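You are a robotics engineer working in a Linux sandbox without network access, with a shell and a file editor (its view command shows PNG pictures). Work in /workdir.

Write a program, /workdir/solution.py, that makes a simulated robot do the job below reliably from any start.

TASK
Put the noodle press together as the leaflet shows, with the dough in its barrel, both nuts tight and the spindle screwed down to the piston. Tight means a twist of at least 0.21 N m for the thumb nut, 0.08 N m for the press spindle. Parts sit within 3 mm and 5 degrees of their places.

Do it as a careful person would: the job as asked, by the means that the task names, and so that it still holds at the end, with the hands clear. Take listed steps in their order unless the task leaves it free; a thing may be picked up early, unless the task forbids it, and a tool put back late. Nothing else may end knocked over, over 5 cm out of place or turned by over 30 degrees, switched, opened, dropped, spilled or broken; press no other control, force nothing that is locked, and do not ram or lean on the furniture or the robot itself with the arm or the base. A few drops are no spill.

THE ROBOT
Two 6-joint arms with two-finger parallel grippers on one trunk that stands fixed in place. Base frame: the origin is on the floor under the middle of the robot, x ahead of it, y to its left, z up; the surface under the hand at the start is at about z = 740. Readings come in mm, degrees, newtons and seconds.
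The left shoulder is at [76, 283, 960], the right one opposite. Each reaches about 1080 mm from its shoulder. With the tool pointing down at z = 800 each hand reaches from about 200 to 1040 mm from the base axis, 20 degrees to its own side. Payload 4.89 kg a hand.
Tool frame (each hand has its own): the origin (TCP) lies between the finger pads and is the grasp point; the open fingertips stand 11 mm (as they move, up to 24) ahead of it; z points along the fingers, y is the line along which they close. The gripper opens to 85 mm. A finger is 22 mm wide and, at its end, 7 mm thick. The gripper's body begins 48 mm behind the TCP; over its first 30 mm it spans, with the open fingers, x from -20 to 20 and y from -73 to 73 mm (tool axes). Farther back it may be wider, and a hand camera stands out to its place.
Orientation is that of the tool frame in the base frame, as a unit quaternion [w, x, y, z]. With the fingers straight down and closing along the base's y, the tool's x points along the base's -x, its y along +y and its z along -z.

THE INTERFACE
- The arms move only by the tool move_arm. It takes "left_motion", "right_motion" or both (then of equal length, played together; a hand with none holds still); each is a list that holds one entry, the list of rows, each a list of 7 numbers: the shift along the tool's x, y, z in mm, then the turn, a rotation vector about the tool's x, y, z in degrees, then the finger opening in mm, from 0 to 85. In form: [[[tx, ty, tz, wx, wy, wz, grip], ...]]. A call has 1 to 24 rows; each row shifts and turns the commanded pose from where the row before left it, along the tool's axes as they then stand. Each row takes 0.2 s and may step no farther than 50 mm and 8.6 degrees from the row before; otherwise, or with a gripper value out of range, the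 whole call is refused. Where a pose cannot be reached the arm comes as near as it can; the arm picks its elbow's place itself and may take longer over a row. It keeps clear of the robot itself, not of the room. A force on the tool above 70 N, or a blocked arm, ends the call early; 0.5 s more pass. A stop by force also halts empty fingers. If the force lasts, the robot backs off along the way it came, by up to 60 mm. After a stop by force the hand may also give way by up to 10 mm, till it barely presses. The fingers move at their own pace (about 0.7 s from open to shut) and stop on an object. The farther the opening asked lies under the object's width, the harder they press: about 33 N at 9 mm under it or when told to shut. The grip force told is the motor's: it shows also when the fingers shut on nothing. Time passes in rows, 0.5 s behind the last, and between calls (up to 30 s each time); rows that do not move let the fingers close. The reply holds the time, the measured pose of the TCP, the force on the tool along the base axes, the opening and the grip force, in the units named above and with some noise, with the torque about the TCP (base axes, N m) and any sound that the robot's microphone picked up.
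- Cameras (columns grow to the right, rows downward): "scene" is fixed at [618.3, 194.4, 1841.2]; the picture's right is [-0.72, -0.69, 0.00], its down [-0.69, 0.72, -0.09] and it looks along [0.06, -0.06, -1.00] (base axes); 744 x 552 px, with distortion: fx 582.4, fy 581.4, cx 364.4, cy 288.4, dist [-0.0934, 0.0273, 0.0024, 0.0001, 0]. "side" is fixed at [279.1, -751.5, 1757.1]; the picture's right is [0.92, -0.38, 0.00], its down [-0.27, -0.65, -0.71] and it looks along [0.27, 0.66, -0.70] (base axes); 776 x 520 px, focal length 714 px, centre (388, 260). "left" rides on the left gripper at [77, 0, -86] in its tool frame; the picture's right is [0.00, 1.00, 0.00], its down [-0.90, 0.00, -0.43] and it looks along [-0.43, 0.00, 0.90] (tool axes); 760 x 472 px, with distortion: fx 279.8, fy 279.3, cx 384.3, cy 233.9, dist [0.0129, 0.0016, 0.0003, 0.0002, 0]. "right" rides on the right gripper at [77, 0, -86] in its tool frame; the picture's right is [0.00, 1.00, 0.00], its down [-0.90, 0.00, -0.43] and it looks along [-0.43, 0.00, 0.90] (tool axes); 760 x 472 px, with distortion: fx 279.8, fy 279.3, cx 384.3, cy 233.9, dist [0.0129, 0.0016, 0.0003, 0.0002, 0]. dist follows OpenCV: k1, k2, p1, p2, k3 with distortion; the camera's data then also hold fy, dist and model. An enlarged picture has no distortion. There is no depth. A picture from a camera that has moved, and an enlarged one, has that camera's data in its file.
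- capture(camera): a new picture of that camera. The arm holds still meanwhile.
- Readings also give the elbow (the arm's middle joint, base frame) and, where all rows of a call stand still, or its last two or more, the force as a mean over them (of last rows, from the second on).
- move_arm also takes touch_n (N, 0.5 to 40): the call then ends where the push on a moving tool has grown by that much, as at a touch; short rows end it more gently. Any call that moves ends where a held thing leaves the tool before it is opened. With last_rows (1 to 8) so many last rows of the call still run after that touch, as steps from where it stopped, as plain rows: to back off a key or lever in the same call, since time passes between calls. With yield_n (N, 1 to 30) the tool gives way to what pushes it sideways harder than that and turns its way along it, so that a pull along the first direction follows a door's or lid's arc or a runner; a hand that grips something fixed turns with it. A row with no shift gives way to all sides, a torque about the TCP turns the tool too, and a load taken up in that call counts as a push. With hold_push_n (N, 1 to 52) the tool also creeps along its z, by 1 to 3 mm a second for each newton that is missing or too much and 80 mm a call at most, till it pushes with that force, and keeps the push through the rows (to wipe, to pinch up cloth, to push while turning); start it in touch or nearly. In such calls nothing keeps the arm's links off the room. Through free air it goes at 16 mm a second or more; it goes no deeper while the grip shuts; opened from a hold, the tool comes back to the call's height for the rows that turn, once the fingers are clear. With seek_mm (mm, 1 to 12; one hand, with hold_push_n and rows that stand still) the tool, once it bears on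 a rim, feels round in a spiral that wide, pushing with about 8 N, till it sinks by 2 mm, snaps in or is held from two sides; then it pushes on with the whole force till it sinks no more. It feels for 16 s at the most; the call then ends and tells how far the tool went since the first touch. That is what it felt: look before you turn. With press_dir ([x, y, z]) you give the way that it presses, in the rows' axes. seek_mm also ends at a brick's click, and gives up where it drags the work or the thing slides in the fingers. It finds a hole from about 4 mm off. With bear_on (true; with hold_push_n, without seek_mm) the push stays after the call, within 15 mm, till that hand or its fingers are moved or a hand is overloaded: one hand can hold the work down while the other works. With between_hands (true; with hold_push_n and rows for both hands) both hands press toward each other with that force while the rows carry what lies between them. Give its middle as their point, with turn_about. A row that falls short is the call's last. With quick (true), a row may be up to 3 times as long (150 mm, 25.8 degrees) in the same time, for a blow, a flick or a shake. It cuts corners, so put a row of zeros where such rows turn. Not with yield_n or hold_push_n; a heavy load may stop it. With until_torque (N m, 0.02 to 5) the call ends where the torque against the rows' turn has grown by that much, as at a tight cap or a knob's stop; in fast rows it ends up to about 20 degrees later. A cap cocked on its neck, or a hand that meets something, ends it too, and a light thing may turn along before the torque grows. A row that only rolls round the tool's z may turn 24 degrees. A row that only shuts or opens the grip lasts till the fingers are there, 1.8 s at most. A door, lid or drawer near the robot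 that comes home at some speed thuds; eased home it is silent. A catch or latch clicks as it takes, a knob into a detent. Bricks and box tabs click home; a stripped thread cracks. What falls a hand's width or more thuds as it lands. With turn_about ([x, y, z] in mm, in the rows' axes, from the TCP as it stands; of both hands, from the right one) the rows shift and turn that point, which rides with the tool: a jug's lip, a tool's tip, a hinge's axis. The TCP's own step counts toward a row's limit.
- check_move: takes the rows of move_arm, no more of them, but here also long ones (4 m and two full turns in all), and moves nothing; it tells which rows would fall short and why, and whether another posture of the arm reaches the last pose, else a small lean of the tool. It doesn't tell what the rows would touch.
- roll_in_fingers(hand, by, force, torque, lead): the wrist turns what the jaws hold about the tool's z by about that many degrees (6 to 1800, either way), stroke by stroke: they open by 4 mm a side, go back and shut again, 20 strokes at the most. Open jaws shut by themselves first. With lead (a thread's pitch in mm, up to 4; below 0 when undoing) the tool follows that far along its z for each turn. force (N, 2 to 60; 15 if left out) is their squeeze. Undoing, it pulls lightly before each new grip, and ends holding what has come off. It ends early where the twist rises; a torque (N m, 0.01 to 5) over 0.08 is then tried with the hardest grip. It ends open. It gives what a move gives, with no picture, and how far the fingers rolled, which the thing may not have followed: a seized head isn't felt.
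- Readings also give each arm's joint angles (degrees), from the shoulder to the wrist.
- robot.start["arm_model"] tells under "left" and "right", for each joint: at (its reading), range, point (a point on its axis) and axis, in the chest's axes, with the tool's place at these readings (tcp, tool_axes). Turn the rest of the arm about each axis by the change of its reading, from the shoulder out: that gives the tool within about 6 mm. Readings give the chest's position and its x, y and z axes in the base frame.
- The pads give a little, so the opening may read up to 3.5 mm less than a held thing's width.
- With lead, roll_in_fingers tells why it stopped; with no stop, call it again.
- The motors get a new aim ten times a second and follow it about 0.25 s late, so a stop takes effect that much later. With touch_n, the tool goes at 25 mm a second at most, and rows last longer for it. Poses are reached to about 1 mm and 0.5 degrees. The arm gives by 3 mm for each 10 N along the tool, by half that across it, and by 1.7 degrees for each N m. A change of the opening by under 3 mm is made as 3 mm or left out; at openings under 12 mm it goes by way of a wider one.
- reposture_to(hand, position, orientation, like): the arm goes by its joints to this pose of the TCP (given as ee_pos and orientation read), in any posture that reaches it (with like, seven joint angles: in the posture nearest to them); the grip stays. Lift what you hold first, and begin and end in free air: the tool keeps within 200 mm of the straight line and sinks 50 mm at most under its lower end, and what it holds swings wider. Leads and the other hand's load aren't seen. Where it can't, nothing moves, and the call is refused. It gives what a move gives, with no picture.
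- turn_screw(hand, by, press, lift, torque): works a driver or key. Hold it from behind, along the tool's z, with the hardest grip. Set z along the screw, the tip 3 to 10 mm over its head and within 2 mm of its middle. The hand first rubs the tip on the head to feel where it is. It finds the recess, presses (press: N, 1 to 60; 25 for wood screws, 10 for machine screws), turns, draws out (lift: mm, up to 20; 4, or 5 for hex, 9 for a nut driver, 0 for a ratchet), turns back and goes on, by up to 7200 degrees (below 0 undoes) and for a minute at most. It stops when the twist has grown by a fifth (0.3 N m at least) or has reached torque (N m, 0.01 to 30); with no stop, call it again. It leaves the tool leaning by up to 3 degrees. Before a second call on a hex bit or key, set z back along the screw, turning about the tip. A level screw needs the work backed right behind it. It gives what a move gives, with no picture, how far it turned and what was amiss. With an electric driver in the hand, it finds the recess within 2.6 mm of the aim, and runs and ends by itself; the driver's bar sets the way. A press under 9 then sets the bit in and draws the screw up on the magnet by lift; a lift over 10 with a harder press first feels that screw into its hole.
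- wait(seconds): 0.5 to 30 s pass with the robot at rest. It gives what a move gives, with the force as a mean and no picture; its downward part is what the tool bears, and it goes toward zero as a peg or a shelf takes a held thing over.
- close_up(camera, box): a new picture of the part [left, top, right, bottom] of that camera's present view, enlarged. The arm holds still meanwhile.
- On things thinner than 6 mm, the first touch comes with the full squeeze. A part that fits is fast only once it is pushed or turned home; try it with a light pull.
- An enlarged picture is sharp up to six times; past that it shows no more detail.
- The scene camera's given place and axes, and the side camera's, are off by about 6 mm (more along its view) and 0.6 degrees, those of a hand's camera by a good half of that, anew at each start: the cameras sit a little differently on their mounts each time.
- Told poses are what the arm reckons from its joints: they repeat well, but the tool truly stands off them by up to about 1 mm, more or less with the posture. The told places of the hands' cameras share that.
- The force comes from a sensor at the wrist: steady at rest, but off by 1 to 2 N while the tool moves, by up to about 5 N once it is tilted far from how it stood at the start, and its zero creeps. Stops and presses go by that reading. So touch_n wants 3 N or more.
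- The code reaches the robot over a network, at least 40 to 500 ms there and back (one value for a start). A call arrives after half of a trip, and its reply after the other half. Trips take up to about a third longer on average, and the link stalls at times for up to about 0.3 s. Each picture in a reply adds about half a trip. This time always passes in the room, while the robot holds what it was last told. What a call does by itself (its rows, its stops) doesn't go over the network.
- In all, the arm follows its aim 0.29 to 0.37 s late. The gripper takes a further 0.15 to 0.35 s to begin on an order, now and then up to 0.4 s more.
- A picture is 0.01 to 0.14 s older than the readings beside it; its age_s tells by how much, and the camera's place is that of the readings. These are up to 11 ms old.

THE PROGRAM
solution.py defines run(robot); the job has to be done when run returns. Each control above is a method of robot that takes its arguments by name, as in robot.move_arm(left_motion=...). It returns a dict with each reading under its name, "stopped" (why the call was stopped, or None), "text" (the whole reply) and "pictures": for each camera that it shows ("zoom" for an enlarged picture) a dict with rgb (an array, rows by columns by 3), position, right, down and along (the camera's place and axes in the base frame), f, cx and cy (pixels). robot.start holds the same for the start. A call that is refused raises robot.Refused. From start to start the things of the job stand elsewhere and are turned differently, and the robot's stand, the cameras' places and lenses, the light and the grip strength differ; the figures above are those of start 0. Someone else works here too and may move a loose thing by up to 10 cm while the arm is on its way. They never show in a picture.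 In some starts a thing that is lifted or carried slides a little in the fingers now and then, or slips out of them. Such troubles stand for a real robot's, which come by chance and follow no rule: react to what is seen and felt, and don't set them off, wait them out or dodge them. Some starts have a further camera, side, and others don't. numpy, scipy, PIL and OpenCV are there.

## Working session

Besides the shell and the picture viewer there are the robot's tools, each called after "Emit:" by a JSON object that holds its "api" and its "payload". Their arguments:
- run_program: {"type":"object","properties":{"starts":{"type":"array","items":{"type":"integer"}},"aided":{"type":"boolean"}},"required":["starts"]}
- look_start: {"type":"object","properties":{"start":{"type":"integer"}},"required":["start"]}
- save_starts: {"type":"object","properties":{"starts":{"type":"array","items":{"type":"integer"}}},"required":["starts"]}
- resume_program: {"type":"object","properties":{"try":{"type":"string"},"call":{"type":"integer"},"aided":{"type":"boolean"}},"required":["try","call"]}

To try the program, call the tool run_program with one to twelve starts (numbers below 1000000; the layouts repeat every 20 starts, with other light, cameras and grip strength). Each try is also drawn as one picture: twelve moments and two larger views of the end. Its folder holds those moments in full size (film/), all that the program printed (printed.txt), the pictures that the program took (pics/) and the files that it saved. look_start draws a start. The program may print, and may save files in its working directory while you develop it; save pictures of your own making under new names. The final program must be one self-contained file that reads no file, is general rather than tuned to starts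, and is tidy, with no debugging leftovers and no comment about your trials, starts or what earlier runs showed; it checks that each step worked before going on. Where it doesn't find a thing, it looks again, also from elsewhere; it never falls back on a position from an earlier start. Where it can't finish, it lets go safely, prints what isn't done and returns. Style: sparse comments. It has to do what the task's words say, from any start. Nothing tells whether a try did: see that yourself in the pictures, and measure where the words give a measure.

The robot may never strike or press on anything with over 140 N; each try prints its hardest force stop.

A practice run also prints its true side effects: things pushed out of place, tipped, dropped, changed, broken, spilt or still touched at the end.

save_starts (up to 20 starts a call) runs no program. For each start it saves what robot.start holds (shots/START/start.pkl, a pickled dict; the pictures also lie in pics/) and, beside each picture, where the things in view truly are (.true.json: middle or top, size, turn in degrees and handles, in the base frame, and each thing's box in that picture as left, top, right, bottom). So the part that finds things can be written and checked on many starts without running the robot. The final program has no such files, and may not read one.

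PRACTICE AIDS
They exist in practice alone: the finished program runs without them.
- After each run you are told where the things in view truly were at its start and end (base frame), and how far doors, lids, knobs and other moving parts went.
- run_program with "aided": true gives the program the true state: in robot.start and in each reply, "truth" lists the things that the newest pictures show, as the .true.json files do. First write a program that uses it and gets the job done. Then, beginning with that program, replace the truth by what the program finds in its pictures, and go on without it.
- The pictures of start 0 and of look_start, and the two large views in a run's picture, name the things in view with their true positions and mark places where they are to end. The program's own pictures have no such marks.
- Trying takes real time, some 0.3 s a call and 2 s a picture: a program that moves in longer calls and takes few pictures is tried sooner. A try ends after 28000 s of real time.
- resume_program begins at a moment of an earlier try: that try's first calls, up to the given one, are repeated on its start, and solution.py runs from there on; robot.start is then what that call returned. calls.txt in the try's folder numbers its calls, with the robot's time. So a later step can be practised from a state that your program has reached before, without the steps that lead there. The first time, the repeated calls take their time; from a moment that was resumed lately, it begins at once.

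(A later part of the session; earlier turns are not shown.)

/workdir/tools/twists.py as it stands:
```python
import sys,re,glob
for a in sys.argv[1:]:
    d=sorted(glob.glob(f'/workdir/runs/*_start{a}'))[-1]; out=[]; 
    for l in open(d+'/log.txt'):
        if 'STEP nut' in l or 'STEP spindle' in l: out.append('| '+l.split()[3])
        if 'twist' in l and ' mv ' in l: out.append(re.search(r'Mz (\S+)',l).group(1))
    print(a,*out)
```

```bash
cd /workdir; for s in 210 13 43 201; do echo == $s; grep -A7 "NOTE offaim" runs/034_start$s/log.txt | grep "offaim\|lower\|seek\|txt" | grep -v "stops so far" | sed "s/'press_dir': \[[^]]*\]//; s/'seek_mm': 6, 'hold_push_n': 8,//" | cut -c1-230 | head -12; done; python3 tools/twists.py 210 13 43 201 | cut -c1-200 | head -20
```

```text
== 210
[375 t699] NOTE offaim 2.1 2.8
[378 t703]    mv r lower>feel>line 4 {'touch_n': 5} [759.7, 81.7, 978.7] F [0.6, 0.7, 1.0] Mz -0.07 w 30.0 39.0 STOP stopped in row 4 (right hand): the force on the tool changed by as much as was asked; the commanded pose now l
[379 t720]    mv r guide>lower>seek 4 { } [754.1, 82.4, 978.8] F [2.5, -0.4, 7.6] Mz -0.07 w 30.0 38.9 
[379 t720]    txt the right tool went since the first touch: [-5.7, 0.1, 0.0]
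[494 t941] NOTE offaim 2.3 3.6
[496 t944]    mv r lower>feel>line 4 {'touch_n': 5} [761.5, -52.2, 978.1] F [-0.1, 0.1, 1.6] Mz 0.02 w 29.6 39.2 STOP stopped in row 4 (right hand): the force on the tool changed by as much as was asked; the commanded pose now l
[497 t950]    mv r guide>lower>seek 4 { } [760.1, -55.6, 967.5] F [0.2, -0.6, 1.3] Mz -0.01 w 29.6 39.2 STOP stopped in row 4 (right hand): it sank and bears again, or is held from two sides; the commanded pose is now t
[497 t950]    txt the right tool went since the first touch: [-1.4, -3.5, -10.6]
[586 t1152] NOTE offaim -1.7 3.5
[589 t1156]    mv l lower>feel>line 4 {'touch_n': 5} [751.0, 50.4, 1024.1] F [2.1, 1.0, 0.5] Mz 0.02 w 14.8 38.7 STOP stopped in row 4 (left hand): the force on the tool changed by as much as was asked; the commanded pose now li
[590 t1161]    mv l guide>lower>seek 4 { } [751.0, 48.0, 1014.4] F [2.4, 1.2, -0.4] Mz -0.17 w 14.8 38.8 STOP stopped in row 4 (left hand): it sank and bears again, or is held from two sides; the commanded pose is now th
[590 t1161]    txt the left tool went since the first touch: [0.1, -3.0, -9.6]
== 13
[363 t666] NOTE offaim -1.3 -3.3
[366 t670]    mv r lower>feel>line 4 {'touch_n': 5} [559.5, 73.9, 977.1] F [0.4, 0.1, 0.0] Mz 0.0 w 29.6 31.0 STOP stopped in row 4 (right hand): the force on the tool changed by as much as was asked; the commanded pose now l
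[367 t687]    mv r guide>lower>seek 4 { } [553.4, 72.2, 976.0] F [2.1, 0.4, 9.4] Mz 0.01 w 29.6 31.1 
[367 t687]    txt the right tool went since the first touch: [-5.5, -1.7, -1.1]
[484 t912] NOTE offaim 3.0 -1.6
[489 t917]    mv r lower>feel>line 4 {'touch_n': 5} [562.7, -57.6, 976.6] F [0.3, 0.5, 0.4] Mz 0.03 w 29.2 30.7 STOP stopped in row 4 (right hand): the force on the tool changed by as much as was asked; the commanded pose now l
[490 t925]    mv r guide>lower>seek 4 { } [560.4, -55.1, 965.7] F [0.6, -0.5, 1.2] Mz 0.04 w 29.2 30.7 STOP stopped in row 4 (right hand): it sank and bears again, or is held from two sides; the commanded pose is now t
[490 t925]    txt the right tool went since the first touch: [-2.4, 2.4, -10.7]
[591 t1134] NOTE offaim -2.9 -3.4
[593 t1136]    mv l lower>feel>line 4 {'touch_n': 5} [525.3, -24.1, 1022.3] F [-0.7, 0.4, 0.9] Mz 0.16 w 14.8 31.3 STOP stopped in row 4 (left hand): the force on the tool changed by as much as was asked; the commanded pose now li
[594 t1140]    mv l guide>lower>seek 4 { } [527.0, -22.6, 1014.6] F [0.8, 0.4, 2.4] Mz 0.05 w 14.8 30.8 STOP stopped in row 4 (left hand): it sank and bears again, or is held from two sides; the commanded pose is now th
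[594 t1140]    txt the left tool went since the first touch: [1.6, 1.7, -6.9]
== 43
[346 t601] NOTE offaim 2.5 3.3
[348 t604]    mv l lower>feel>line 4 {'touch_n': 5} [662.0, 229.2, 978.7] F [0.0, -0.3, 0.9] Mz -0.01 w 29.2 31.8 STOP stopped in row 3 (left hand): the force on the tool changed by as much as was asked; the commanded pose now li
[349 t621]    mv l guide>lower>seek 4 { } [663.0, 235.0, 978.9] F [-0.7, -2.1, 8.0] Mz -0.01 w 29.2 31.9 
[349 t621]    txt the left tool went since the first touch: [0.8, 6.0, 0.1]
[466 t826] NOTE offaim -3.2 -0.3
[468 t829]    mv r lower>feel>line 4 {'touch_n': 5} [655.2, 95.6, 977.5] F [0.1, 0.4, 0.9] Mz 0.03 w 29.2 31.5 STOP stopped in row 4 (right hand): the force on the tool changed by as much as was asked; the commanded pose now l
[469 t845]    mv r guide>lower>seek 4 { } [660.0, 94.7, 967.2] F [0.2, -0.4, 0.4] Mz 0.04 w 29.2 31.4 STOP stopped in row 4 (right hand): it sank and bears again, or is held from two sides; the commanded pose is now t
[469 t845]    txt the right tool went since the first touch: [4.5, -0.9, -10.6]
[566 t1050] NOTE offaim -1.9 2.5
[568 t1052]    mv l lower>feel>line 4 {'touch_n': 5} [667.5, 178.9, 991.6] F [-3.8, 3.5, -0.7] Mz 0.88 w 13.7 31.9 STOP stopped in row 4 (left hand): the force on the tool changed by as much as was asked; the commanded pose now li
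[569 t1057]    mv l guide>lower>seek 4 { } [668.7, 175.9, 982.6] F [-4.1, 4.3, -0.2] Mz 0.83 w 13.7 32.0 STOP stopped in row 4 (left hand): it sank and bears again, or is held from two sides; the commanded pose is now th
[569 t1057]    txt the left tool went since the first touch: [1.3, -2.2, -7.7]
== 201
[385 t860] NOTE offaim -0.7 -3.1
[388 t865]    mv r lower>feel>line 4 {'touch_n': 5} [660.6, 219.7, 980.0] F [-0.4, 0.9, 1.0] Mz -0.01 w 29.7 22.7 STOP stopped in row 4 (right hand): the force on the tool changed by as much as was asked; the commanded pose now l
[389 t883]    mv r guide>lower>seek 4 { } [661.2, 226.0, 980.0] F [-0.9, -1.3, 7.3] Mz 0.0 w 29.7 23.2 
[389 t883]    txt the right tool went since the first touch: [0.5, 6.1, 0.0]
[490 t1125] NOTE offaim 3.8 2.1
[492 t1128]    mv r lower>feel>line 4 {'touch_n': 5} [664.9, 96.6, 977.7] F [0.0, 0.8, 1.1] Mz 0.0 w 29.7 22.9 STOP stopped in row 4 (right hand): the force on the tool changed by as much as was asked; the commanded pose now l
[493 t1143]    mv r guide>lower>seek 4 { } [661.1, 94.4, 966.6] F [-0.1, 0.0, 1.4] Mz 0.02 w 29.7 23.1 STOP stopped in row 4 (right hand): it sank and bears again, or is held from two sides; the commanded pose is now t
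[493 t1143]    txt the right tool went since the first touch: [-3.9, -2.2, -11.0]
[625 t1446] NOTE offaim -2.7 1.5
[627 t1449]    mv l lower>feel>line 4 {'touch_n': 5} [657.9, 147.2, 998.1] F [2.6, -2.5, -4.0] Mz 0.29 w 13.7 23.0 STOP stopped in row 4 (left hand): the force on the tool changed by as much as was asked; the commanded pose now li
[628 t1453]    mv l guide>lower>seek 4 { } [658.8, 142.7, 989.2] F [2.8, -3.8, -2.5] Mz 0.33 w 13.7 22.8 STOP stopped in row 4 (left hand): it sank and bears again, or is held from two sides; the commanded pose is now th
[628 t1453]    txt the left tool went since the first touch: [0.8, -4.4, -8.4]
210 | nut 0.0 0.08 0.1 0.13 0.14 0.18 0.23 0.23 0.25 0.23 0.22 0.21 0.14 0.19 0.29 0.32 | nut 0.01 0.12 0.11 0.15 0.14 0.22 0.17 0.33 | spindle 0.0 0.13 0.13 0.15 0.27
13 | nut 0.01 0.07 0.08 0.11 0.1 0.08 0.1 0.13 0.16 0.18 0.23 0.24 0.23 0.29 0.32 | nut 0.02 0.1 0.09 0.1 0.14 0.19 0.17 0.16 0.3 0.24 0.37 | spindle -0.01 0.11 0.14 0.13 0.13 0.18
43 | nut -0.02 0.04 0.04 0.07 0.07 0.1 0.08 0.13 0.16 0.14 0.12 0.1 0.13 0.18 0.22 0.25 0.28 | nut -0.02 0.13 0.09 0.14 0.14 0.16 0.14 0.08 0.19 0.31 | spindle 0.0 0.13 0.14 0.12 0.23
201 | nut 0.05 0.18 0.19 0.17 0.27 0.27 0.29 0.34 0.38 | nut 0.05 0.11 0.14 0.16 0.18 0.23 0.23 0.28 0.26 0.26 0.3 0.23 0.22 0.2 0.12 0.21 0.24 0.05 0.22 0.18 0.19 0.17 0.23 0.33 | spindle 0.07 0.16 0
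```

```bash
cd /workdir; cat src/10_geometry.py src/30_arm.py
```

```text
"""Assembles the noodle press: finds each part by its outline, plans a grasp, fits it and checks it."""
import itertools
from collections import Counter, namedtuple
from contextlib import suppress
from functools import cache

import cv2
import numpy as np
from scipy.optimize import least_squares
from scipy.spatial import cKDTree
from scipy.spatial.distance import cdist
from scipy.spatial.transform import Rotation
from scipy.stats import siegelslopes

norm = np.linalg.norm
UP = np.array([0.0, 0.0, 1.0])
DICE = np.random.default_rng(0)
PAINTS = ["table", "red", "brass", "wood", "green", "dough", "light", "black", "steel"]


# ---------------------------------------------------------------- poses (4 x 4, mm and degrees)

def shift(x=0.0, y=0.0, z=0.0):
    T = np.eye(4)
    T[:3, 3] = x, y, z
    return T


def turn(x=0.0, y=0.0, z=0.0):
    T = np.eye(4)
    T[:3, :3] = cv2.Rodrigues(np.radians([x, y, z]).astype(float))[0]
    return T


def inv(T):
    out = np.eye(4)
    out[:3, :3] = T[:3, :3].T
    out[:3, 3] = -T[:3, :3].T @ T[:3, 3]
    return out


def apply(T, X):
    return np.asarray(X, float) @ T[:3, :3].T + T[:3, 3]


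def at(T, position):
    out = T.copy()
    out[:3, 3] = position
    return out


def rotvec(T):
    return np.degrees(Rotation.from_matrix(T[:3, :3]).as_rotvec())


def unit(v):
    return v / (norm(v, axis=-1, keepdims=True) + 1e-12)


def wrap(angle):
    return (angle + 180) % 360 - 180


def heading(v):
    return np.degrees(np.arctan2(v[1], v[0]))


def lean(T):
    return np.degrees(np.arccos(np.clip(T[2, 2], -1, 1)))


def apart(A, B):
    return norm((A - B)[:2, 3]) + 1.5 * norm(rotvec(inv(A) @ B))


def between(A, B, share):
    return at(A @ turn(*(rotvec(inv(A) @ B) * share)), A[:3, 3] + share * (B[:3, 3] - A[:3, 3]))


def spread(low, high, step):
    n = max(1, int(np.ceil(abs(high - low) / step)))
    return low + (np.arange(n) + 0.5) * (high - low) / n


# ---------------------------------------------------------------- solids

def rounded_loop(length, width, corner, step):
    """Points and outward normals round a rectangle with rounded corners."""
    a, b = length / 2 - corner, width / 2 - corner
    centres = np.array([[a, b], [-a, b], [-a, -b], [a, -b]])
    points, normals = [], []
    for k in range(4):
        if corner > 0:
            angle = spread(k * np.pi / 2, (k + 1) * np.pi / 2, min(step / corner, 0.8))
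            n = np.c_[np.cos(angle), np.sin(angle)]
            points.append(centres[k] + corner * n)
            normals.append(n)
        side = centres[(k + 1) % 4] - centres[k]
        if norm(side) > 1e-6:
            share = spread(0, 1, step / norm(side))[:, None]
            n = np.tile(unit(np.array([side[1], -side[0]])), (len(share), 1))
            points.append(centres[k] + share * side + corner * n)
            normals.append(n)
    return np.vstack(points), np.vstack(normals)


def rounded_distance(xy, length, width, corner):
    qx, qy = np.abs(xy[..., 0]) - length / 2 + corner, np.abs(xy[..., 1]) - width / 2 + corner
    return np.hypot(np.maximum(qx, 0), np.maximum(qy, 0)) + np.minimum(np.maximum(qx, qy), 0) - corner


def lifted(xy, z):
    return np.c_[xy, np.broadcast_to(z, len(xy))]


def level_edge(xy, normals, z):
    return np.c_[lifted(xy, z), -normals[:, 1], normals[:, 0], np.zeros(len(xy))]


class Lathe:
    """A solid turned about z; the profile lists (radius, height) anticlockwise."""

    def __init__(self, paint, profile, frame=np.eye(4)):
        self.paint, self.frame = paint, frame
        self.profile = np.array(profile, float)
        self.sides = list(zip(self.profile, np.roll(self.profile, -1, 0)))
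        self.origin = np.array([-20.0, self.profile[:, 1].min() - 4])
        polygon = self.profile.copy()
        polygon[polygon[:, 0] == 0, 0] = -19
        mask = np.zeros(((polygon.max(0) + 4 - self.origin) * 10).astype(int)[::-1], np.uint8)
        cv2.fillPoly(mask, [np.round((polygon - self.origin) * 10).astype(np.int32)], 1)
        self.table = (cv2.distanceTransform(1 - mask, cv2.DIST_L2, 5)
                      - cv2.distanceTransform(mask, cv2.DIST_L2, 5)) / 10

    def distance(self, X):
        column = ((np.hypot(X[..., 0], X[..., 1]) - self.origin[0]) * 10 + 0.5).astype(int)
        row = ((X[..., 2] - self.origin[1]) * 10 + 0.5).astype(int)
        return self.table[row.clip(0, self.table.shape[0] - 1), column.clip(0, self.table.shape[1] - 1)]

    def creases(self, step):
        return [level_edge(*rounded_loop(2 * r, 2 * r, r, step), z) for r, z in self.profile if r > 0]

    def limbs(self, eye, step):
        edges = []
        for a, b in self.sides:
            if b[1] - a[1] < 2.5:
                continue
            cosine = (a[0] + (b[0] - a[0]) / (b[1] - a[1]) * (eye[2] - a[1])) / (norm(eye[:2]) + 1e-9)
            if abs(cosine) < 0.95:
                rz = a + spread(0, 1, step / norm(b - a))[:, None] * (b - a)
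                for sign in (1, -1):
                    angle = np.arctan2(eye[1], eye[0]) + sign * np.arccos(cosine)
                    plane = np.array([[np.cos(angle), np.sin(angle), 0], UP])
                    edges.append(np.c_[rz @ plane, np.tile(unit(b - a) @ plane, (len(rz), 1))])
        return edges

    def skin(self, step):
        patches = []
        for a, b in self.sides:
            if a[0] + b[0] > 0:
                slope = unit(b - a)
                for r, z in a + spread(0, 1, step / norm(b - a))[:, None] * (b - a):
                    xy, n = rounded_loop(2 * r, 2 * r, r, step)
                    patches.append(np.c_[lifted(xy, z), lifted(n * slope[1], -slope[0])])
        return patches


class Slab:
    """A rounded rectangle between two heights; a hole is (x, width, corner radius, chamfer)."""

    def __init__(self, paint, length, width, low, high, corner=0.0, holes=(), frame=np.eye(4), bevel=0.0):
        self.paint, self.frame, self.bevel = paint, frame, bevel
        self.size, self.low, self.high, self.holes = (length, width, corner), low, high, holes

    def distance(self, X):
        above = X[..., 2] - self.high
        d = rounded_distance(X, *self.size)
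        d = np.maximum(np.maximum(d, (d + above + self.bevel) * 0.7), np.maximum(self.low - X[..., 2], above))
        for x, width, corner, chamfer in self.holes:
            inner = -rounded_distance(X - [x, 0, 0], width, width, corner)
            d = np.maximum(d, np.maximum(inner, (inner + above + chamfer) * 0.7))
        return d

    def creases(self, step):
        length, width, corner = self.size
        edges = [level_edge(*rounded_loop(length - 2 * less, width - 2 * less, max(corner - less, 0), step), z)
                 for less, z in {(0, self.low), (0, self.high - self.bevel), (self.bevel, self.high)}]
        for x, width, corner, chamfer in self.holes:
            for wider, z in {(0, self.high - chamfer), (chamfer, self.high), (0, self.low + chamfer)}:
                xy, n = rounded_loop(width + 2 * wider, width + 2 * wider, corner and corner + wider, step)
                edges.append(level_edge(xy + [x, 0], n, z))
        return edges

    def limbs(self, eye, step):
        length, width, corner = self.size
        xy = rounded_loop(length, width, max(corner, 0.01), 2.0)[0]
        bearing = wrap(heading((xy - eye[:2]).T) - heading(-eye[:2]))
        z = spread(self.low, self.high - self.bevel, step)
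        return [np.c_[lifted(np.tile(xy[k], (len(z), 1)), z), np.tile(UP, (len(z), 1))]
                for k in (bearing.argmin(), bearing.argmax()) if np.ptp(bearing) < 170]

    def skin(self, step):
        length, width, _ = self.size
        xy, n = rounded_loop(*self.size, step)
        patches = [np.c_[lifted(xy, z), lifted(n, 0)] for z in spread(self.low, self.high, step)]
        xy = np.array(list(itertools.product(spread(-length / 2, length / 2, step),
                                             spread(-width / 2, width / 2, step))))
        xy = xy[self.distance(lifted(xy, self.high - 1)) < -0.5]
        return patches + [np.c_[lifted(xy, z), lifted(0 * xy, up)] for z, up in ((self.low, -1), (self.high, 1))]


def moved(T, rows):
    return np.c_[apply(T, rows[:, :3]), rows[:, 3:6] @ T[:3, :3].T, rows[:, 6:]]


def box_span(low, high, X, ray):
    """Where rays from the points X enter and leave a box."""
    a, b = (low - X) / (ray + 1e-9), (high - X) / (ray + 1e-9)
    return np.minimum(a, b).max(-1).clip(0.5), np.maximum(a, b).min(-1)


class Shape:
    """A union of solids. Edges are rows of point and tangent, the skin rows of point, normal and paint."""

    def __init__(self, *solids):
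        self.solids = solids
        skins = [(moved(s.frame, np.vstack(s.skin(4.0))), PAINTS.index(s.paint)) for s in solids]
        skin = np.vstack([np.c_[rows, np.full(len(rows), paint)] for rows, paint in skins])
        self.skin = DICE.permutation(skin[self.distance(skin[:, :3] + 0.5 * skin[:, 3:6]) > 0])
        self.points = np.vstack([self.skin[:, :3], self.creases(4.0)[:, :3]])
        self.low, self.high = self.points.min(0), self.points.max(0)
        self.middle = (self.low + self.high) / 2
        self.radius = norm(self.points - self.middle, axis=1).max()

    def distance(self, X):
        return np.min([s.distance(apply(inv(s.frame), X)) for s in self.solids], axis=0)

    @cache
    def creases(self, step):
        return np.vstack([moved(s.frame, np.vstack(s.creases(step))) for s in self.solids])

    def hides(self, X, eye):
        ray = unit(eye - X)
        first, last = box_span(self.low, self.high, X, ray)
        hidden = last > first
        if hidden.any():
            first, last = first[hidden, None], last[hidden, None]
            way = first + (last - first) * np.linspace(0, 1, 32) ** np.where(first < 1, 1.6, 1)
            hidden[hidden] = (self.distance(X[hidden, None] + way[..., None] * ray[hidden, None]) < -0.25).any(1)
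        return hidden

    def outline(self, eye, step):
        limbs = [moved(s.frame, edge) for s in self.solids for edge in s.limbs(apply(inv(s.frame), eye), step)]
        edges = np.vstack([self.creases(step)] + limbs)
        return edges[~self.hides(edges[:, :3], eye)]

    def face(self, eye, count):
        ray = unit(eye - self.skin[:, :3])
        facing = (ray * self.skin[:, 3:6]).sum(1)
        skin = self.skin[facing > 0.2 + 0.8 * (np.arange(len(facing)) * 0.618 % 1)][:count]
        return skin[~self.hides(skin[:, :3], eye)]


# ---------------------------------------------------------------- the arms' geometry

DOWN = np.diag([-1.0, 1.0, -1.0, 1.0])
INWARD = {"left": -1, "right": 1}
UPPER_ARM, FOREARM, WRIST_SIDE, WRIST_LINK, TOOL_LENGTH = 425.0, 392.0, 134.0, 100.0, 242.0
BODY = np.array([[[-150, -560, 0], [-80, -80, 0]], [[150, 560, 870], [80, 80, 1500]]])
JOINT_RANGE = np.array([[-75, -85, 22, -40, -68, -165], [75, 102, 152, 255, 68, 165]])


def arm_base(side):
    return np.array([60.0, -420.0 * INWARD[side], 960.0])


def posture(side, T):
    """Swing, shoulder, elbow, pitch, tilt and roll that put the tool at T. Out of reach the elbow is straight."""
    wrist = T[:3, 3] - TOOL_LENGTH * T[:3, 2] - arm_base(side)
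    out = max(np.hypot(*wrist[:2]), WRIST_SIDE + 30)
    swing = heading(wrist) - INWARD[side] * np.degrees(np.arcsin(WRIST_SIDE / out))
    M = turn(z=-swing) @ T @ DOWN
    pitch, tilt, roll = np.arctan2(M[0, 2], M[2, 2]), -np.arcsin(M[1, 2].clip(-1, 1)), np.arctan2(M[1, 0], M[1, 1])
    ahead = np.sqrt(out ** 2 - WRIST_SIDE ** 2) - WRIST_LINK * np.cos(pitch)
    above = wrist[2] + WRIST_LINK * np.sin(pitch)
    elbow = np.arccos(np.clip((ahead ** 2 + above ** 2 - UPPER_ARM ** 2 - FOREARM ** 2)
                              / (2 * UPPER_ARM * FOREARM), -1, 1)) * (out > WRIST_SIDE + 30)
    shoulder = np.arctan2(ahead, above) - np.arctan2(FOREARM * np.sin(elbow), UPPER_ARM + FOREARM * np.cos(elbow))
    return np.r_[swing, np.degrees([shoulder, elbow, pitch, tilt, roll])]


def spare(side, T):
    """How many degrees are left to the joint that is nearest to its limit."""
    q = posture(side, T)
    joints = np.r_[q[:3], q[1] + q[2] - q[3], q[4:]]
    return np.minimum(joints - JOINT_RANGE[0], JOINT_RANGE[1] - joints).min()


def joint_frames(side, q):
    """Frames at the shoulder, the elbow, the end of the forearm, the wrist and the tool."""
    shoulder = shift(*arm_base(side)) @ turn(z=q[0]) @ turn(y=q[1])
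    elbow = shoulder @ shift(z=UPPER_ARM) @ turn(y=q[2])
    forearm = elbow @ shift(z=FOREARM) @ turn(y=q[3] - q[1] - q[2])
    wrist = forearm @ shift(WRIST_LINK, INWARD[side] * WRIST_SIDE) @ turn(x=q[4]) @ turn(z=q[5]) @ DOWN
    return shoulder, elbow, forearm, wrist, wrist @ shift(z=TOOL_LENGTH)


def ball_row(frame, start, end, radius):
    count = int(norm(np.subtract(end, start)) / 35) + 2
    return np.c_[np.linspace(start, end, count), np.full(count, radius), np.full(count, frame)]


# Balls that wrap the links of the right arm: centre, radius and the joint frame they ride on.
LINK_BALLS = np.vstack([
    ball_row(0, (0, 0, 0), (0, 160, 0), 66), ball_row(0, (0, 138, 0), (0, 138, 425), 55),
    ball_row(1, (0, 25, 0), (0, 150, 0), 63), ball_row(1, (0, 7, 0), (0, 7, 392), 45),
    ball_row(2, (0, -12, 0), (0, 134, 0), 46), ball_row(2, (-18, 134, 0), (100, 134, 0), 46),
    ball_row(3, (0, 0, -20), (0, 0, 115), 46)])


def link_balls(side, q):
    frames = np.array(joint_frames(side, q))[LINK_BALLS[:, 4].astype(int)]
    centres = np.einsum("nij,nj->ni", frames[:, :3, :3], LINK_BALLS[:, :3] * [1, INWARD[side], 1])
    return centres + frames[:, :3, 3], LINK_BALLS[:, 3]


def fingertip(opening):
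    return np.sqrt(57.15 ** 2 - (opening / 2 - 4.9) ** 2) - 32.9


@cache
def gripper_boxes(opening):
    """Lower and upper corners of the boxes that make up half a gripper (y > 0), in the tool frame."""
    y, z = opening / 2, fingertip(opening)
    boxes = np.array([
        [-11, y, z - 7, 11, y + 7.5, z], [-11, y, z - 40, 11, y + 14, z - 6],
        [-13.5, y, z - 45, 13.5, y + 24, z - 33], [-19.5, 0.8 * y, z - 58, 19.5, y + 32, z - 40],
        [-20, 0.5 * y, -50, 20, 0.65 * y + 46, z - 56], [-20, 0, -95, 20, 0.25 * y + 63, -48],
        [-38, 0, -150, 38, 43, -76], [-57, 0, -120, 0, 22, -70], [30, 0, -122, 102, 14, -78]])
    boxes[boxes[:, 1] == 0, 1] = -1
    return boxes[:, :3], boxes[:, 3:]


FAR = 30.0


def box_gap(low, high, X, radius=0.0):
    outside = np.maximum(np.maximum(low - X[:, None], X[:, None] - high), 0)
    return (np.sqrt((outside ** 2).sum(2).min(1)) - radius).min(initial=FAR)


def gripper_gap(tool, opening, X, radius=0.0):
    local = apply(inv(tool), X)
    local[:, 1] = np.abs(local[:, 1])
    low, high = gripper_boxes(opening)
    near = ((local > low.min(0) - FAR - radius) & (local < high.max(0) + FAR + radius)).all(1)
    return box_gap(low, high, local[near], radius)


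def gripper_points(tool, opening):
    points = np.vstack([list(itertools.product(*np.linspace(low, high, 5).T))
                        for low, high in zip(*gripper_boxes(opening))])
    return apply(tool, np.vstack([points, points * [1, -1, 1]]))


def gripper_reach(tool, opening, direction):
    """How far the gripper extends in a direction of the base frame."""
    x, y, z = direction @ tool[:3, :3]
    return direction @ tool[:3, 3] + np.maximum(*(c * [x, abs(y), z] for c in gripper_boxes(opening))).sum(1).max()


def effort(side, A, B):
    """About how many seconds the way between two poses takes."""
    change = posture(side, B) - posture(side, A)
    return max(norm(A[:3, 3] - B[:3, 3]) / 200, norm([*change[3:5], change[0] + change[5]]) / 42)
```

```bash
cd /workdir; cat src/70_plan.py
```

```text
# ---------------------------------------------------------------- planning

CLEAR, APPROACH, PARTING, LIFT, CRUISE = 18.0, 60.0, 120.0, 45.0, 115.0


def raised(T, by):
    return shift(z=by) @ T


def backed(tool, by=APPROACH):
    return tool @ shift(z=-by)


def parking(side):
    return at(DOWN, (220, -300 * INWARD[side], 1060))


def post(world, side):
    """Where an idle hand waits, out of the other's way and with its camera on the press."""
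    outward = -INWARD[side]
    wrist = np.array([350, outward * np.clip(outward * world.foot.middle[1] + 400, 330, 470), 1290])
    return shift(*wrist) @ turn(z=heading(world.foot.middle - wrist)) @ turn(y=-38) @ DOWN @ shift(z=TOOL_LENGTH)


def leg(side, A, B):
    """Poses from A to B, one a row, that start and end gently and turn the wrist the way its joints allow."""
    a, b = posture(side, A), posture(side, B)

    def pose(share):
        return at(joint_frames(side, a + share * (b - a))[-1], A[:3, 3] + share * (B - A)[:3, 3])

    turning = 8 * max(norm(rotvec(inv(pose(k / 8)) @ pose((k + 1) / 8))) for k in range(8))
    rows = np.arange(int(max(norm((B - A)[:3, 3]) / 40, turning / 8)) + 3)
    pace = np.minimum(rows, rows[::-1]).clip(0, 2) + 1
    return [pose(share) for share in np.cumsum(pace) / pace.sum()] if apart(A, B) + abs((B - A)[2, 3]) > 0.5 else []


def route(world, hand, goal):
    """A free way to the goal: up, across as low as is safe, and down."""
    start, side, load = hand.pose, hand.side, hand.load

    def room(tool):
        return np.array([world.gaps(hand, tool, hand.span).min(),
                         world.load_gap(load.thing.shape, tool @ inv(load.grip)) if load else FAR])

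    def free(tool):
        need = np.min([gap - 1.5 + 0.1 * apart(tool, end) for end, gap in ends], axis=0)
        limit = min(-6, spare(side, start) - 1 + 0.1 * apart(tool, start))
        return spare(side, tool) > limit and (room(tool) >= need.clip(-14, CLEAR)).all()

    def aloft(tool, level):
        lowest = -gripper_reach(tool, hand.span, -UP)
        if load:
            lowest = min(lowest, apply(tool @ inv(load.grip), load.thing.shape.points)[:, 2].min())
        tool = raised(tool, max(0, world.height + level - lowest))
        inward = unit(arm_base(side) - tool[:3, 3]) * [1, 1, 0]
        nearer = (shift(*way * inward) @ tool for way in range(0, 150, 15))
        return next((T for T in nearer if spare(side, T) > -3), tool)

    ends = [(end, room(end).clip(max=CLEAR - 6)) for end in (start, goal)]
    levels = ([0] if apart(start, goal) < 200 else []) + list(CRUISE + np.arange(0, 240, 30))
    for sway, by_hub, level in itertools.product(range(0, 120, 8), (False, True), levels):
        up, over = (aloft(shift(*DICE.normal(0, sway, 2)) @ end, level) for end in (start, goal))
        hub = DICE.normal((520, -250 * INWARD[side], 1120), sway)
        stops = [start, up, *[at(up, hub), at(over, hub)] * by_hub, over, goal]
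        if all(map(free, stops[1:])):
            poses = [pose for A, B in itertools.pairwise(stops) for pose in leg(side, A, B)]
            if all(map(free, poses)) and all(free(between(A, B, 0.5)) for A, B in itertools.pairwise(poses)):
                return poses
    raise Setback(f"the {side} hand has no free way")


def viewpoint(world, hand, thing, like, eyes=()):
    """A pose, not far from the given one, that shows the thing from another side than the eyes do."""
    rays = [apply(turn(z=around) @ turn(y=slant), UP) for around in range(0, 360, 30) for slant in (15, 30, 45)]
    rays = [ray for ray in rays if all(ray @ unit(eye - thing.middle) < 0.8 for eye in eyes)]
    options, others = [], world.standing(thing)
    for attitude in (at(like, 0), *(turn(z=yaw) @ DOWN for yaw in range(0, 360, 60))):
        for ray, farther in itertools.product(rays, (0, 60, 140)):
            eye = thing.middle + ray * (165 + 0.7 * thing.shape.radius + farther)
            tool = at(attitude, eye - (attitude @ hand.mount)[:3, 3])
            options.append((effort(hand.side, like, tool) + norm(rotvec(inv(like) @ tool)) / 40 + farther / 100, tool))
    best = (np.inf, None)
    for cost, tool in sorted(options, key=lambda option: option[0]):
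        if cost < best[0] and spare(hand.side, tool) > 0 and world.gaps(hand, tool, hand.span).min() > CLEAR + 4:
            cost += 8 * (1 - visibility(hand.view(tool), thing, others))
            best = min(best, (cost, tool), key=lambda option: option[0])
    if best[1] is None:
        raise Setback(f"the {hand.side} hand cannot get a view of the {thing.kind}")
    return best[1]


def grip_of(hold, yaw=0, tilt=0):
    return turn(z=yaw) @ hold.frame @ turn(y=tilt) @ DOWN @ shift(z=hold.depth - fingertip(hold.width))


# How a thing is gripped and where it is let go: at its place (final), on the table, or to the other hand (sequel).
Plan = namedtuple("Plan", "cost hand tool grip width opening goal release final sequel", defaults=[None] * 9)


class Planner:
    """Chooses the hand and the grip that take a thing to a goal."""

    def __init__(self, world, thing, hands, whim=0.0):
        self.world, self.thing, self.hands, self.whim, self.stances = world, thing, hands, whim, {}
        self.ways = sorted(((hold.cost + abs(abs(tilt) - hold.tilts[0]) / 20 + whim * DICE.random(), hold, tilt)
                            for hold in HOLDS[thing.kind] for tilt in {s * t for t in hold.tilts for s in (1, -1)}),
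                           key=lambda way: way[0])

    def stance(self, hand, tool, width, rise):
        """The cost of gripping or letting go at this pose, and the opening for it."""
        key = (hand.side, width, rise, *tool.round(2).flat)
        if key not in self.stances:
            self.stances[key] = min((extra + self.crowding(hand, tool, width + play, rise), width + play)
                                    for play, extra in ((18, 0), (9, 1.5)))
        return self.stances[key]

    def crowding(self, hand, tool, opening, rise):
        cost = 0
        for pose in (tool, raised(tool, rise), backed(tool), backed(tool, 25), raised(tool, 20)):
            if spare(hand.side, pose) < 0 or (gaps := self.world.gaps(hand, pose, opening, self.thing)).min() < 1.5:
                return np.inf
            cost = max(cost, 4 * np.exp(-gaps / 5).sum())
        return cost

    def too_low(self, tool, width):
        lowest = min(-gripper_reach(tool, opening, -UP) for opening in (width, width + 9))
        return np.ceil(max(self.world.height + 1.9 - lowest, 0))

    def grips(self, pose, hold, tilt):
        """Tool poses and grips with a cost, slid along the pads where that is needed to spare the table."""
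        for start, yaw in itertools.product(both_ways(self.thing.kind, pose), hold.turns):
            grip = grip_of(hold, yaw, tilt)
            up = (start @ grip)[2, :3] * [1, 0, 1]
            slide = self.too_low(start @ grip, hold.width) * up / (up @ up + 1e-9)
            grip = grip @ shift(*slide)
            if (abs(slide[0]) < 8.5 and 0 <= -slide[2] <= hold.depth - 1.5 + abs(slide[0]) / 2
                    and gripper_gap(grip, hold.width + 9, self.thing.shape.points) >= 1):
                yield start @ grip, grip, norm(slide) / 3

    def transfer(self, pose, goals, rise):
        best, limit = Plan(np.inf), np.inf
        for (base, hold, tilt), hand in itertools.product(self.ways, self.hands):
            if base > limit:
                break
            reach = norm((pose[:3, 3] - arm_base(hand.side))[:2]) / 200
            for tool, grip, extra in self.grips(pose, hold, tilt):
                cost, opening = self.stance(hand, tool, hold.width, LIFT)
                cost += base + reach + extra + 0.2 * effort(hand.side, hand.pose, backed(tool))
                for goal in goals:
                    if cost < best.cost and (fall := self.too_low(goal @ grip, hold.width)) <= 6:
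                        goal = raised(goal, fall)
                        more, release = self.stance(hand, goal @ grip, hold.width, rise)
                        if cost + more < best.cost:
                            more += fall / 2 + 0.2 * effort(hand.side, tool, goal @ grip)
                        if cost + more < best.cost:
                            best = Plan(cost + more, hand, tool, grip, hold.width, opening, goal, release)
                            limit = min(limit, base + 2.1)
        return best

    def resting_places(self, attitudes=()):
        """Poses in which the thing could be put down on the table, each with the turns that are as good."""
        kind, spots = self.thing.kind, self.world.free_spots(self.thing)
        for attitude, spot in itertools.product([*RESTS.get(kind, [UPRIGHT]), *attitudes], spots):
            for yaw in range(0, SPIN.get(kind, 1) if attitude is UPRIGHT else 360, 30):
                yield spins(resting(kind, turn(z=yaw) @ attitude, spot), SPIN.get(kind))

    def direct(self, pose, step):
        goals = spins(raised(self.world.goal(step), step.short), None if step.kind in THREADS else SPIN.get(step.kind))
        return self.transfer(pose, goals, step.slide - step.short + 35)._replace(final=True)

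    def plan(self, step):
        """The way to the thing's place, or else to a spot on the table where it lies better."""
        plan, detours = self.direct(self.thing.pose, step), []
        if plan.hand:
            return plan
        for places in self.resting_places():
            plan = self.transfer(self.thing.pose, places, LIFT)
            if plan.hand and self.direct(plan.goal, step).hand:
                return plan
            detours += [plan] if plan.hand else []
        detours = detours or list(itertools.islice(self.hand_overs(), 25))
        return min(detours, key=lambda plan: plan.cost) if detours else self.drag()

    def hand_overs(self):
        """Ways for one hand to lift an overturned thing, and for the other to take it from there by its top."""
        world, thing, top = self.world, self.thing, HOLDS[self.thing.kind][0]
        gives = [Plan(base + extra + cost, hand, tool, grip, hold.width, opening, release=hold.width + 9)
                 for (base, hold, tilt), hand in itertools.product(self.ways, self.hands)
                 for tool, grip, extra in self.grips(thing.pose, hold, tilt)
                 for cost, opening in [self.stance(hand, tool, hold.width, LIFT)] if cost < np.inf]
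        for _ in range(1500 * bool(gives)):
            give = gives[DICE.integers(len(gives))]
            grip = grip_of(top, DICE.choice(top.turns), DICE.choice(top.tilts[:2]) * DICE.choice([-1, 1]))
            take = Plan(0, world.partner(give.hand), None, grip, top.width, top.width + 18)
            fingers = np.vstack([gripper_points(give.grip, opening) for opening in (give.width, give.release)])
            if all(gripper_gap(backed(grip, by), opening, fingers) > 4.5
                   for by, opening in ((0, take.width), (0, take.opening), (30, take.opening))):
                for goal in nudges(DICE.normal([560, 0, 1080, 0, 0, 0], [70, 90, 70, 120, 120, 120], (30, 6))):
                    if (cost := self.meeting(goal, give, take) + self.meeting(goal, take, give)) < np.inf:
                        yield give._replace(cost=give.cost + cost, goal=goal, sequel=take._replace(tool=goal @ grip))

    def meeting(self, pose, ours, theirs):
        """The effort for a hand to come up to a thing that the other hand holds at this pose."""
        hand, tool = ours.hand, pose @ ours.grip
        away = backed(tool, PARTING)
        if (min(spare(hand.side, tool), spare(hand.side, away)) > 5
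                and self.world.gaps(hand, tool, ours.opening, self.thing, parking(theirs.hand.side)).min() > CLEAR
                and self.world.gaps(hand, away, ours.opening, self.thing, pose @ theirs.grip).min() > CLEAR):
            return effort(hand.side, hand.pose, away)
        return np.inf

    def drag(self):
        """Where shut fingertips can bear on a hemmed-in thing, and where they can slide it to have more room."""
        world, thing, others = self.world, self.thing, self.world.standing(self.thing)
        cloud = cKDTree(np.vstack([other.points for other in others] + [world.clutter])[:, :2])
        crest = thing.points[thing.points[:, 2] > thing.points[:, 2].max() - 1]
        firm = [other for other in others
                if other.step or other.kind not in HOLDS or other.points[:, 2].max() > world.height + 40]
        top, least = min(crest, key=lambda point: norm(point - thing.middle)), min(separation(thing, firm) - 1, 3)
        tools = [shift(*top) @ turn(*slant) @ turn(z=yaw) @ backed(DOWN, fingertip(0) + norm(slant) / 6)
                 for slant in ((0, 0), (0, -30), (30, 0)) for yaw in range(0, 360, 30)]

        def drawback(way):
            nearness = np.exp(-cloud.query((thing.points + way)[::9, :2])[0] / 20).mean()
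            return nearness + (norm((thing.middle + way)[:2] - HANDY) / 1000) ** 2 + self.whim * DICE.random() / 50

        ways = [apply(turn(z=angle), [length, 0, 0]) for angle in range(0, 360, 15) for length in (25, 50, 75)]
        starts = [(self.crowding(hand, tool, 0, 0) + effort(hand.side, hand.pose, tool) - lean(tool) / 10, hand, tool)
                  for hand in self.hands for tool in tools]
        for way in sorted(ways, key=drawback):
            ghosts = [Thing(thing.kind, shift(*share * way) @ thing.pose) for share in np.linspace(0.15, 1, 7)]
            if (world.inset(ghosts[-1].middle) > min(thing.shape.radius + 30, world.inset(thing.middle) + 15)
                    and all(separation(ghost, firm) > least for ghost in ghosts)):
                for cost, hand, tool in sorted(starts, key=lambda start: start[0]):
                    if cost < np.inf and self.crowding(hand, shift(*way) @ tool, 0, 0) < np.inf:
                        return Plan(cost, hand, tool, goal=ghosts[-1].pose)
        raise Setback("the fingers cannot get at it")

    def way_down(self):
        """A place on the table for the thing as it is held, and the opening with which to let go."""
        hand, = self.hands
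        _, grip, width = hand.load
        for height, places in itertools.product((0, 4, 15), self.resting_places(ATTITUDES[self.thing.kind])):
            stances = [self.stance(hand, raised(place, height) @ grip, width, LIFT) for place in places]
            cost, opening = min(stances)
            if cost < np.inf:
                return raised(places[stances.index((cost, opening))], height), opening
        raise Setback("there is no room to put it down")
```

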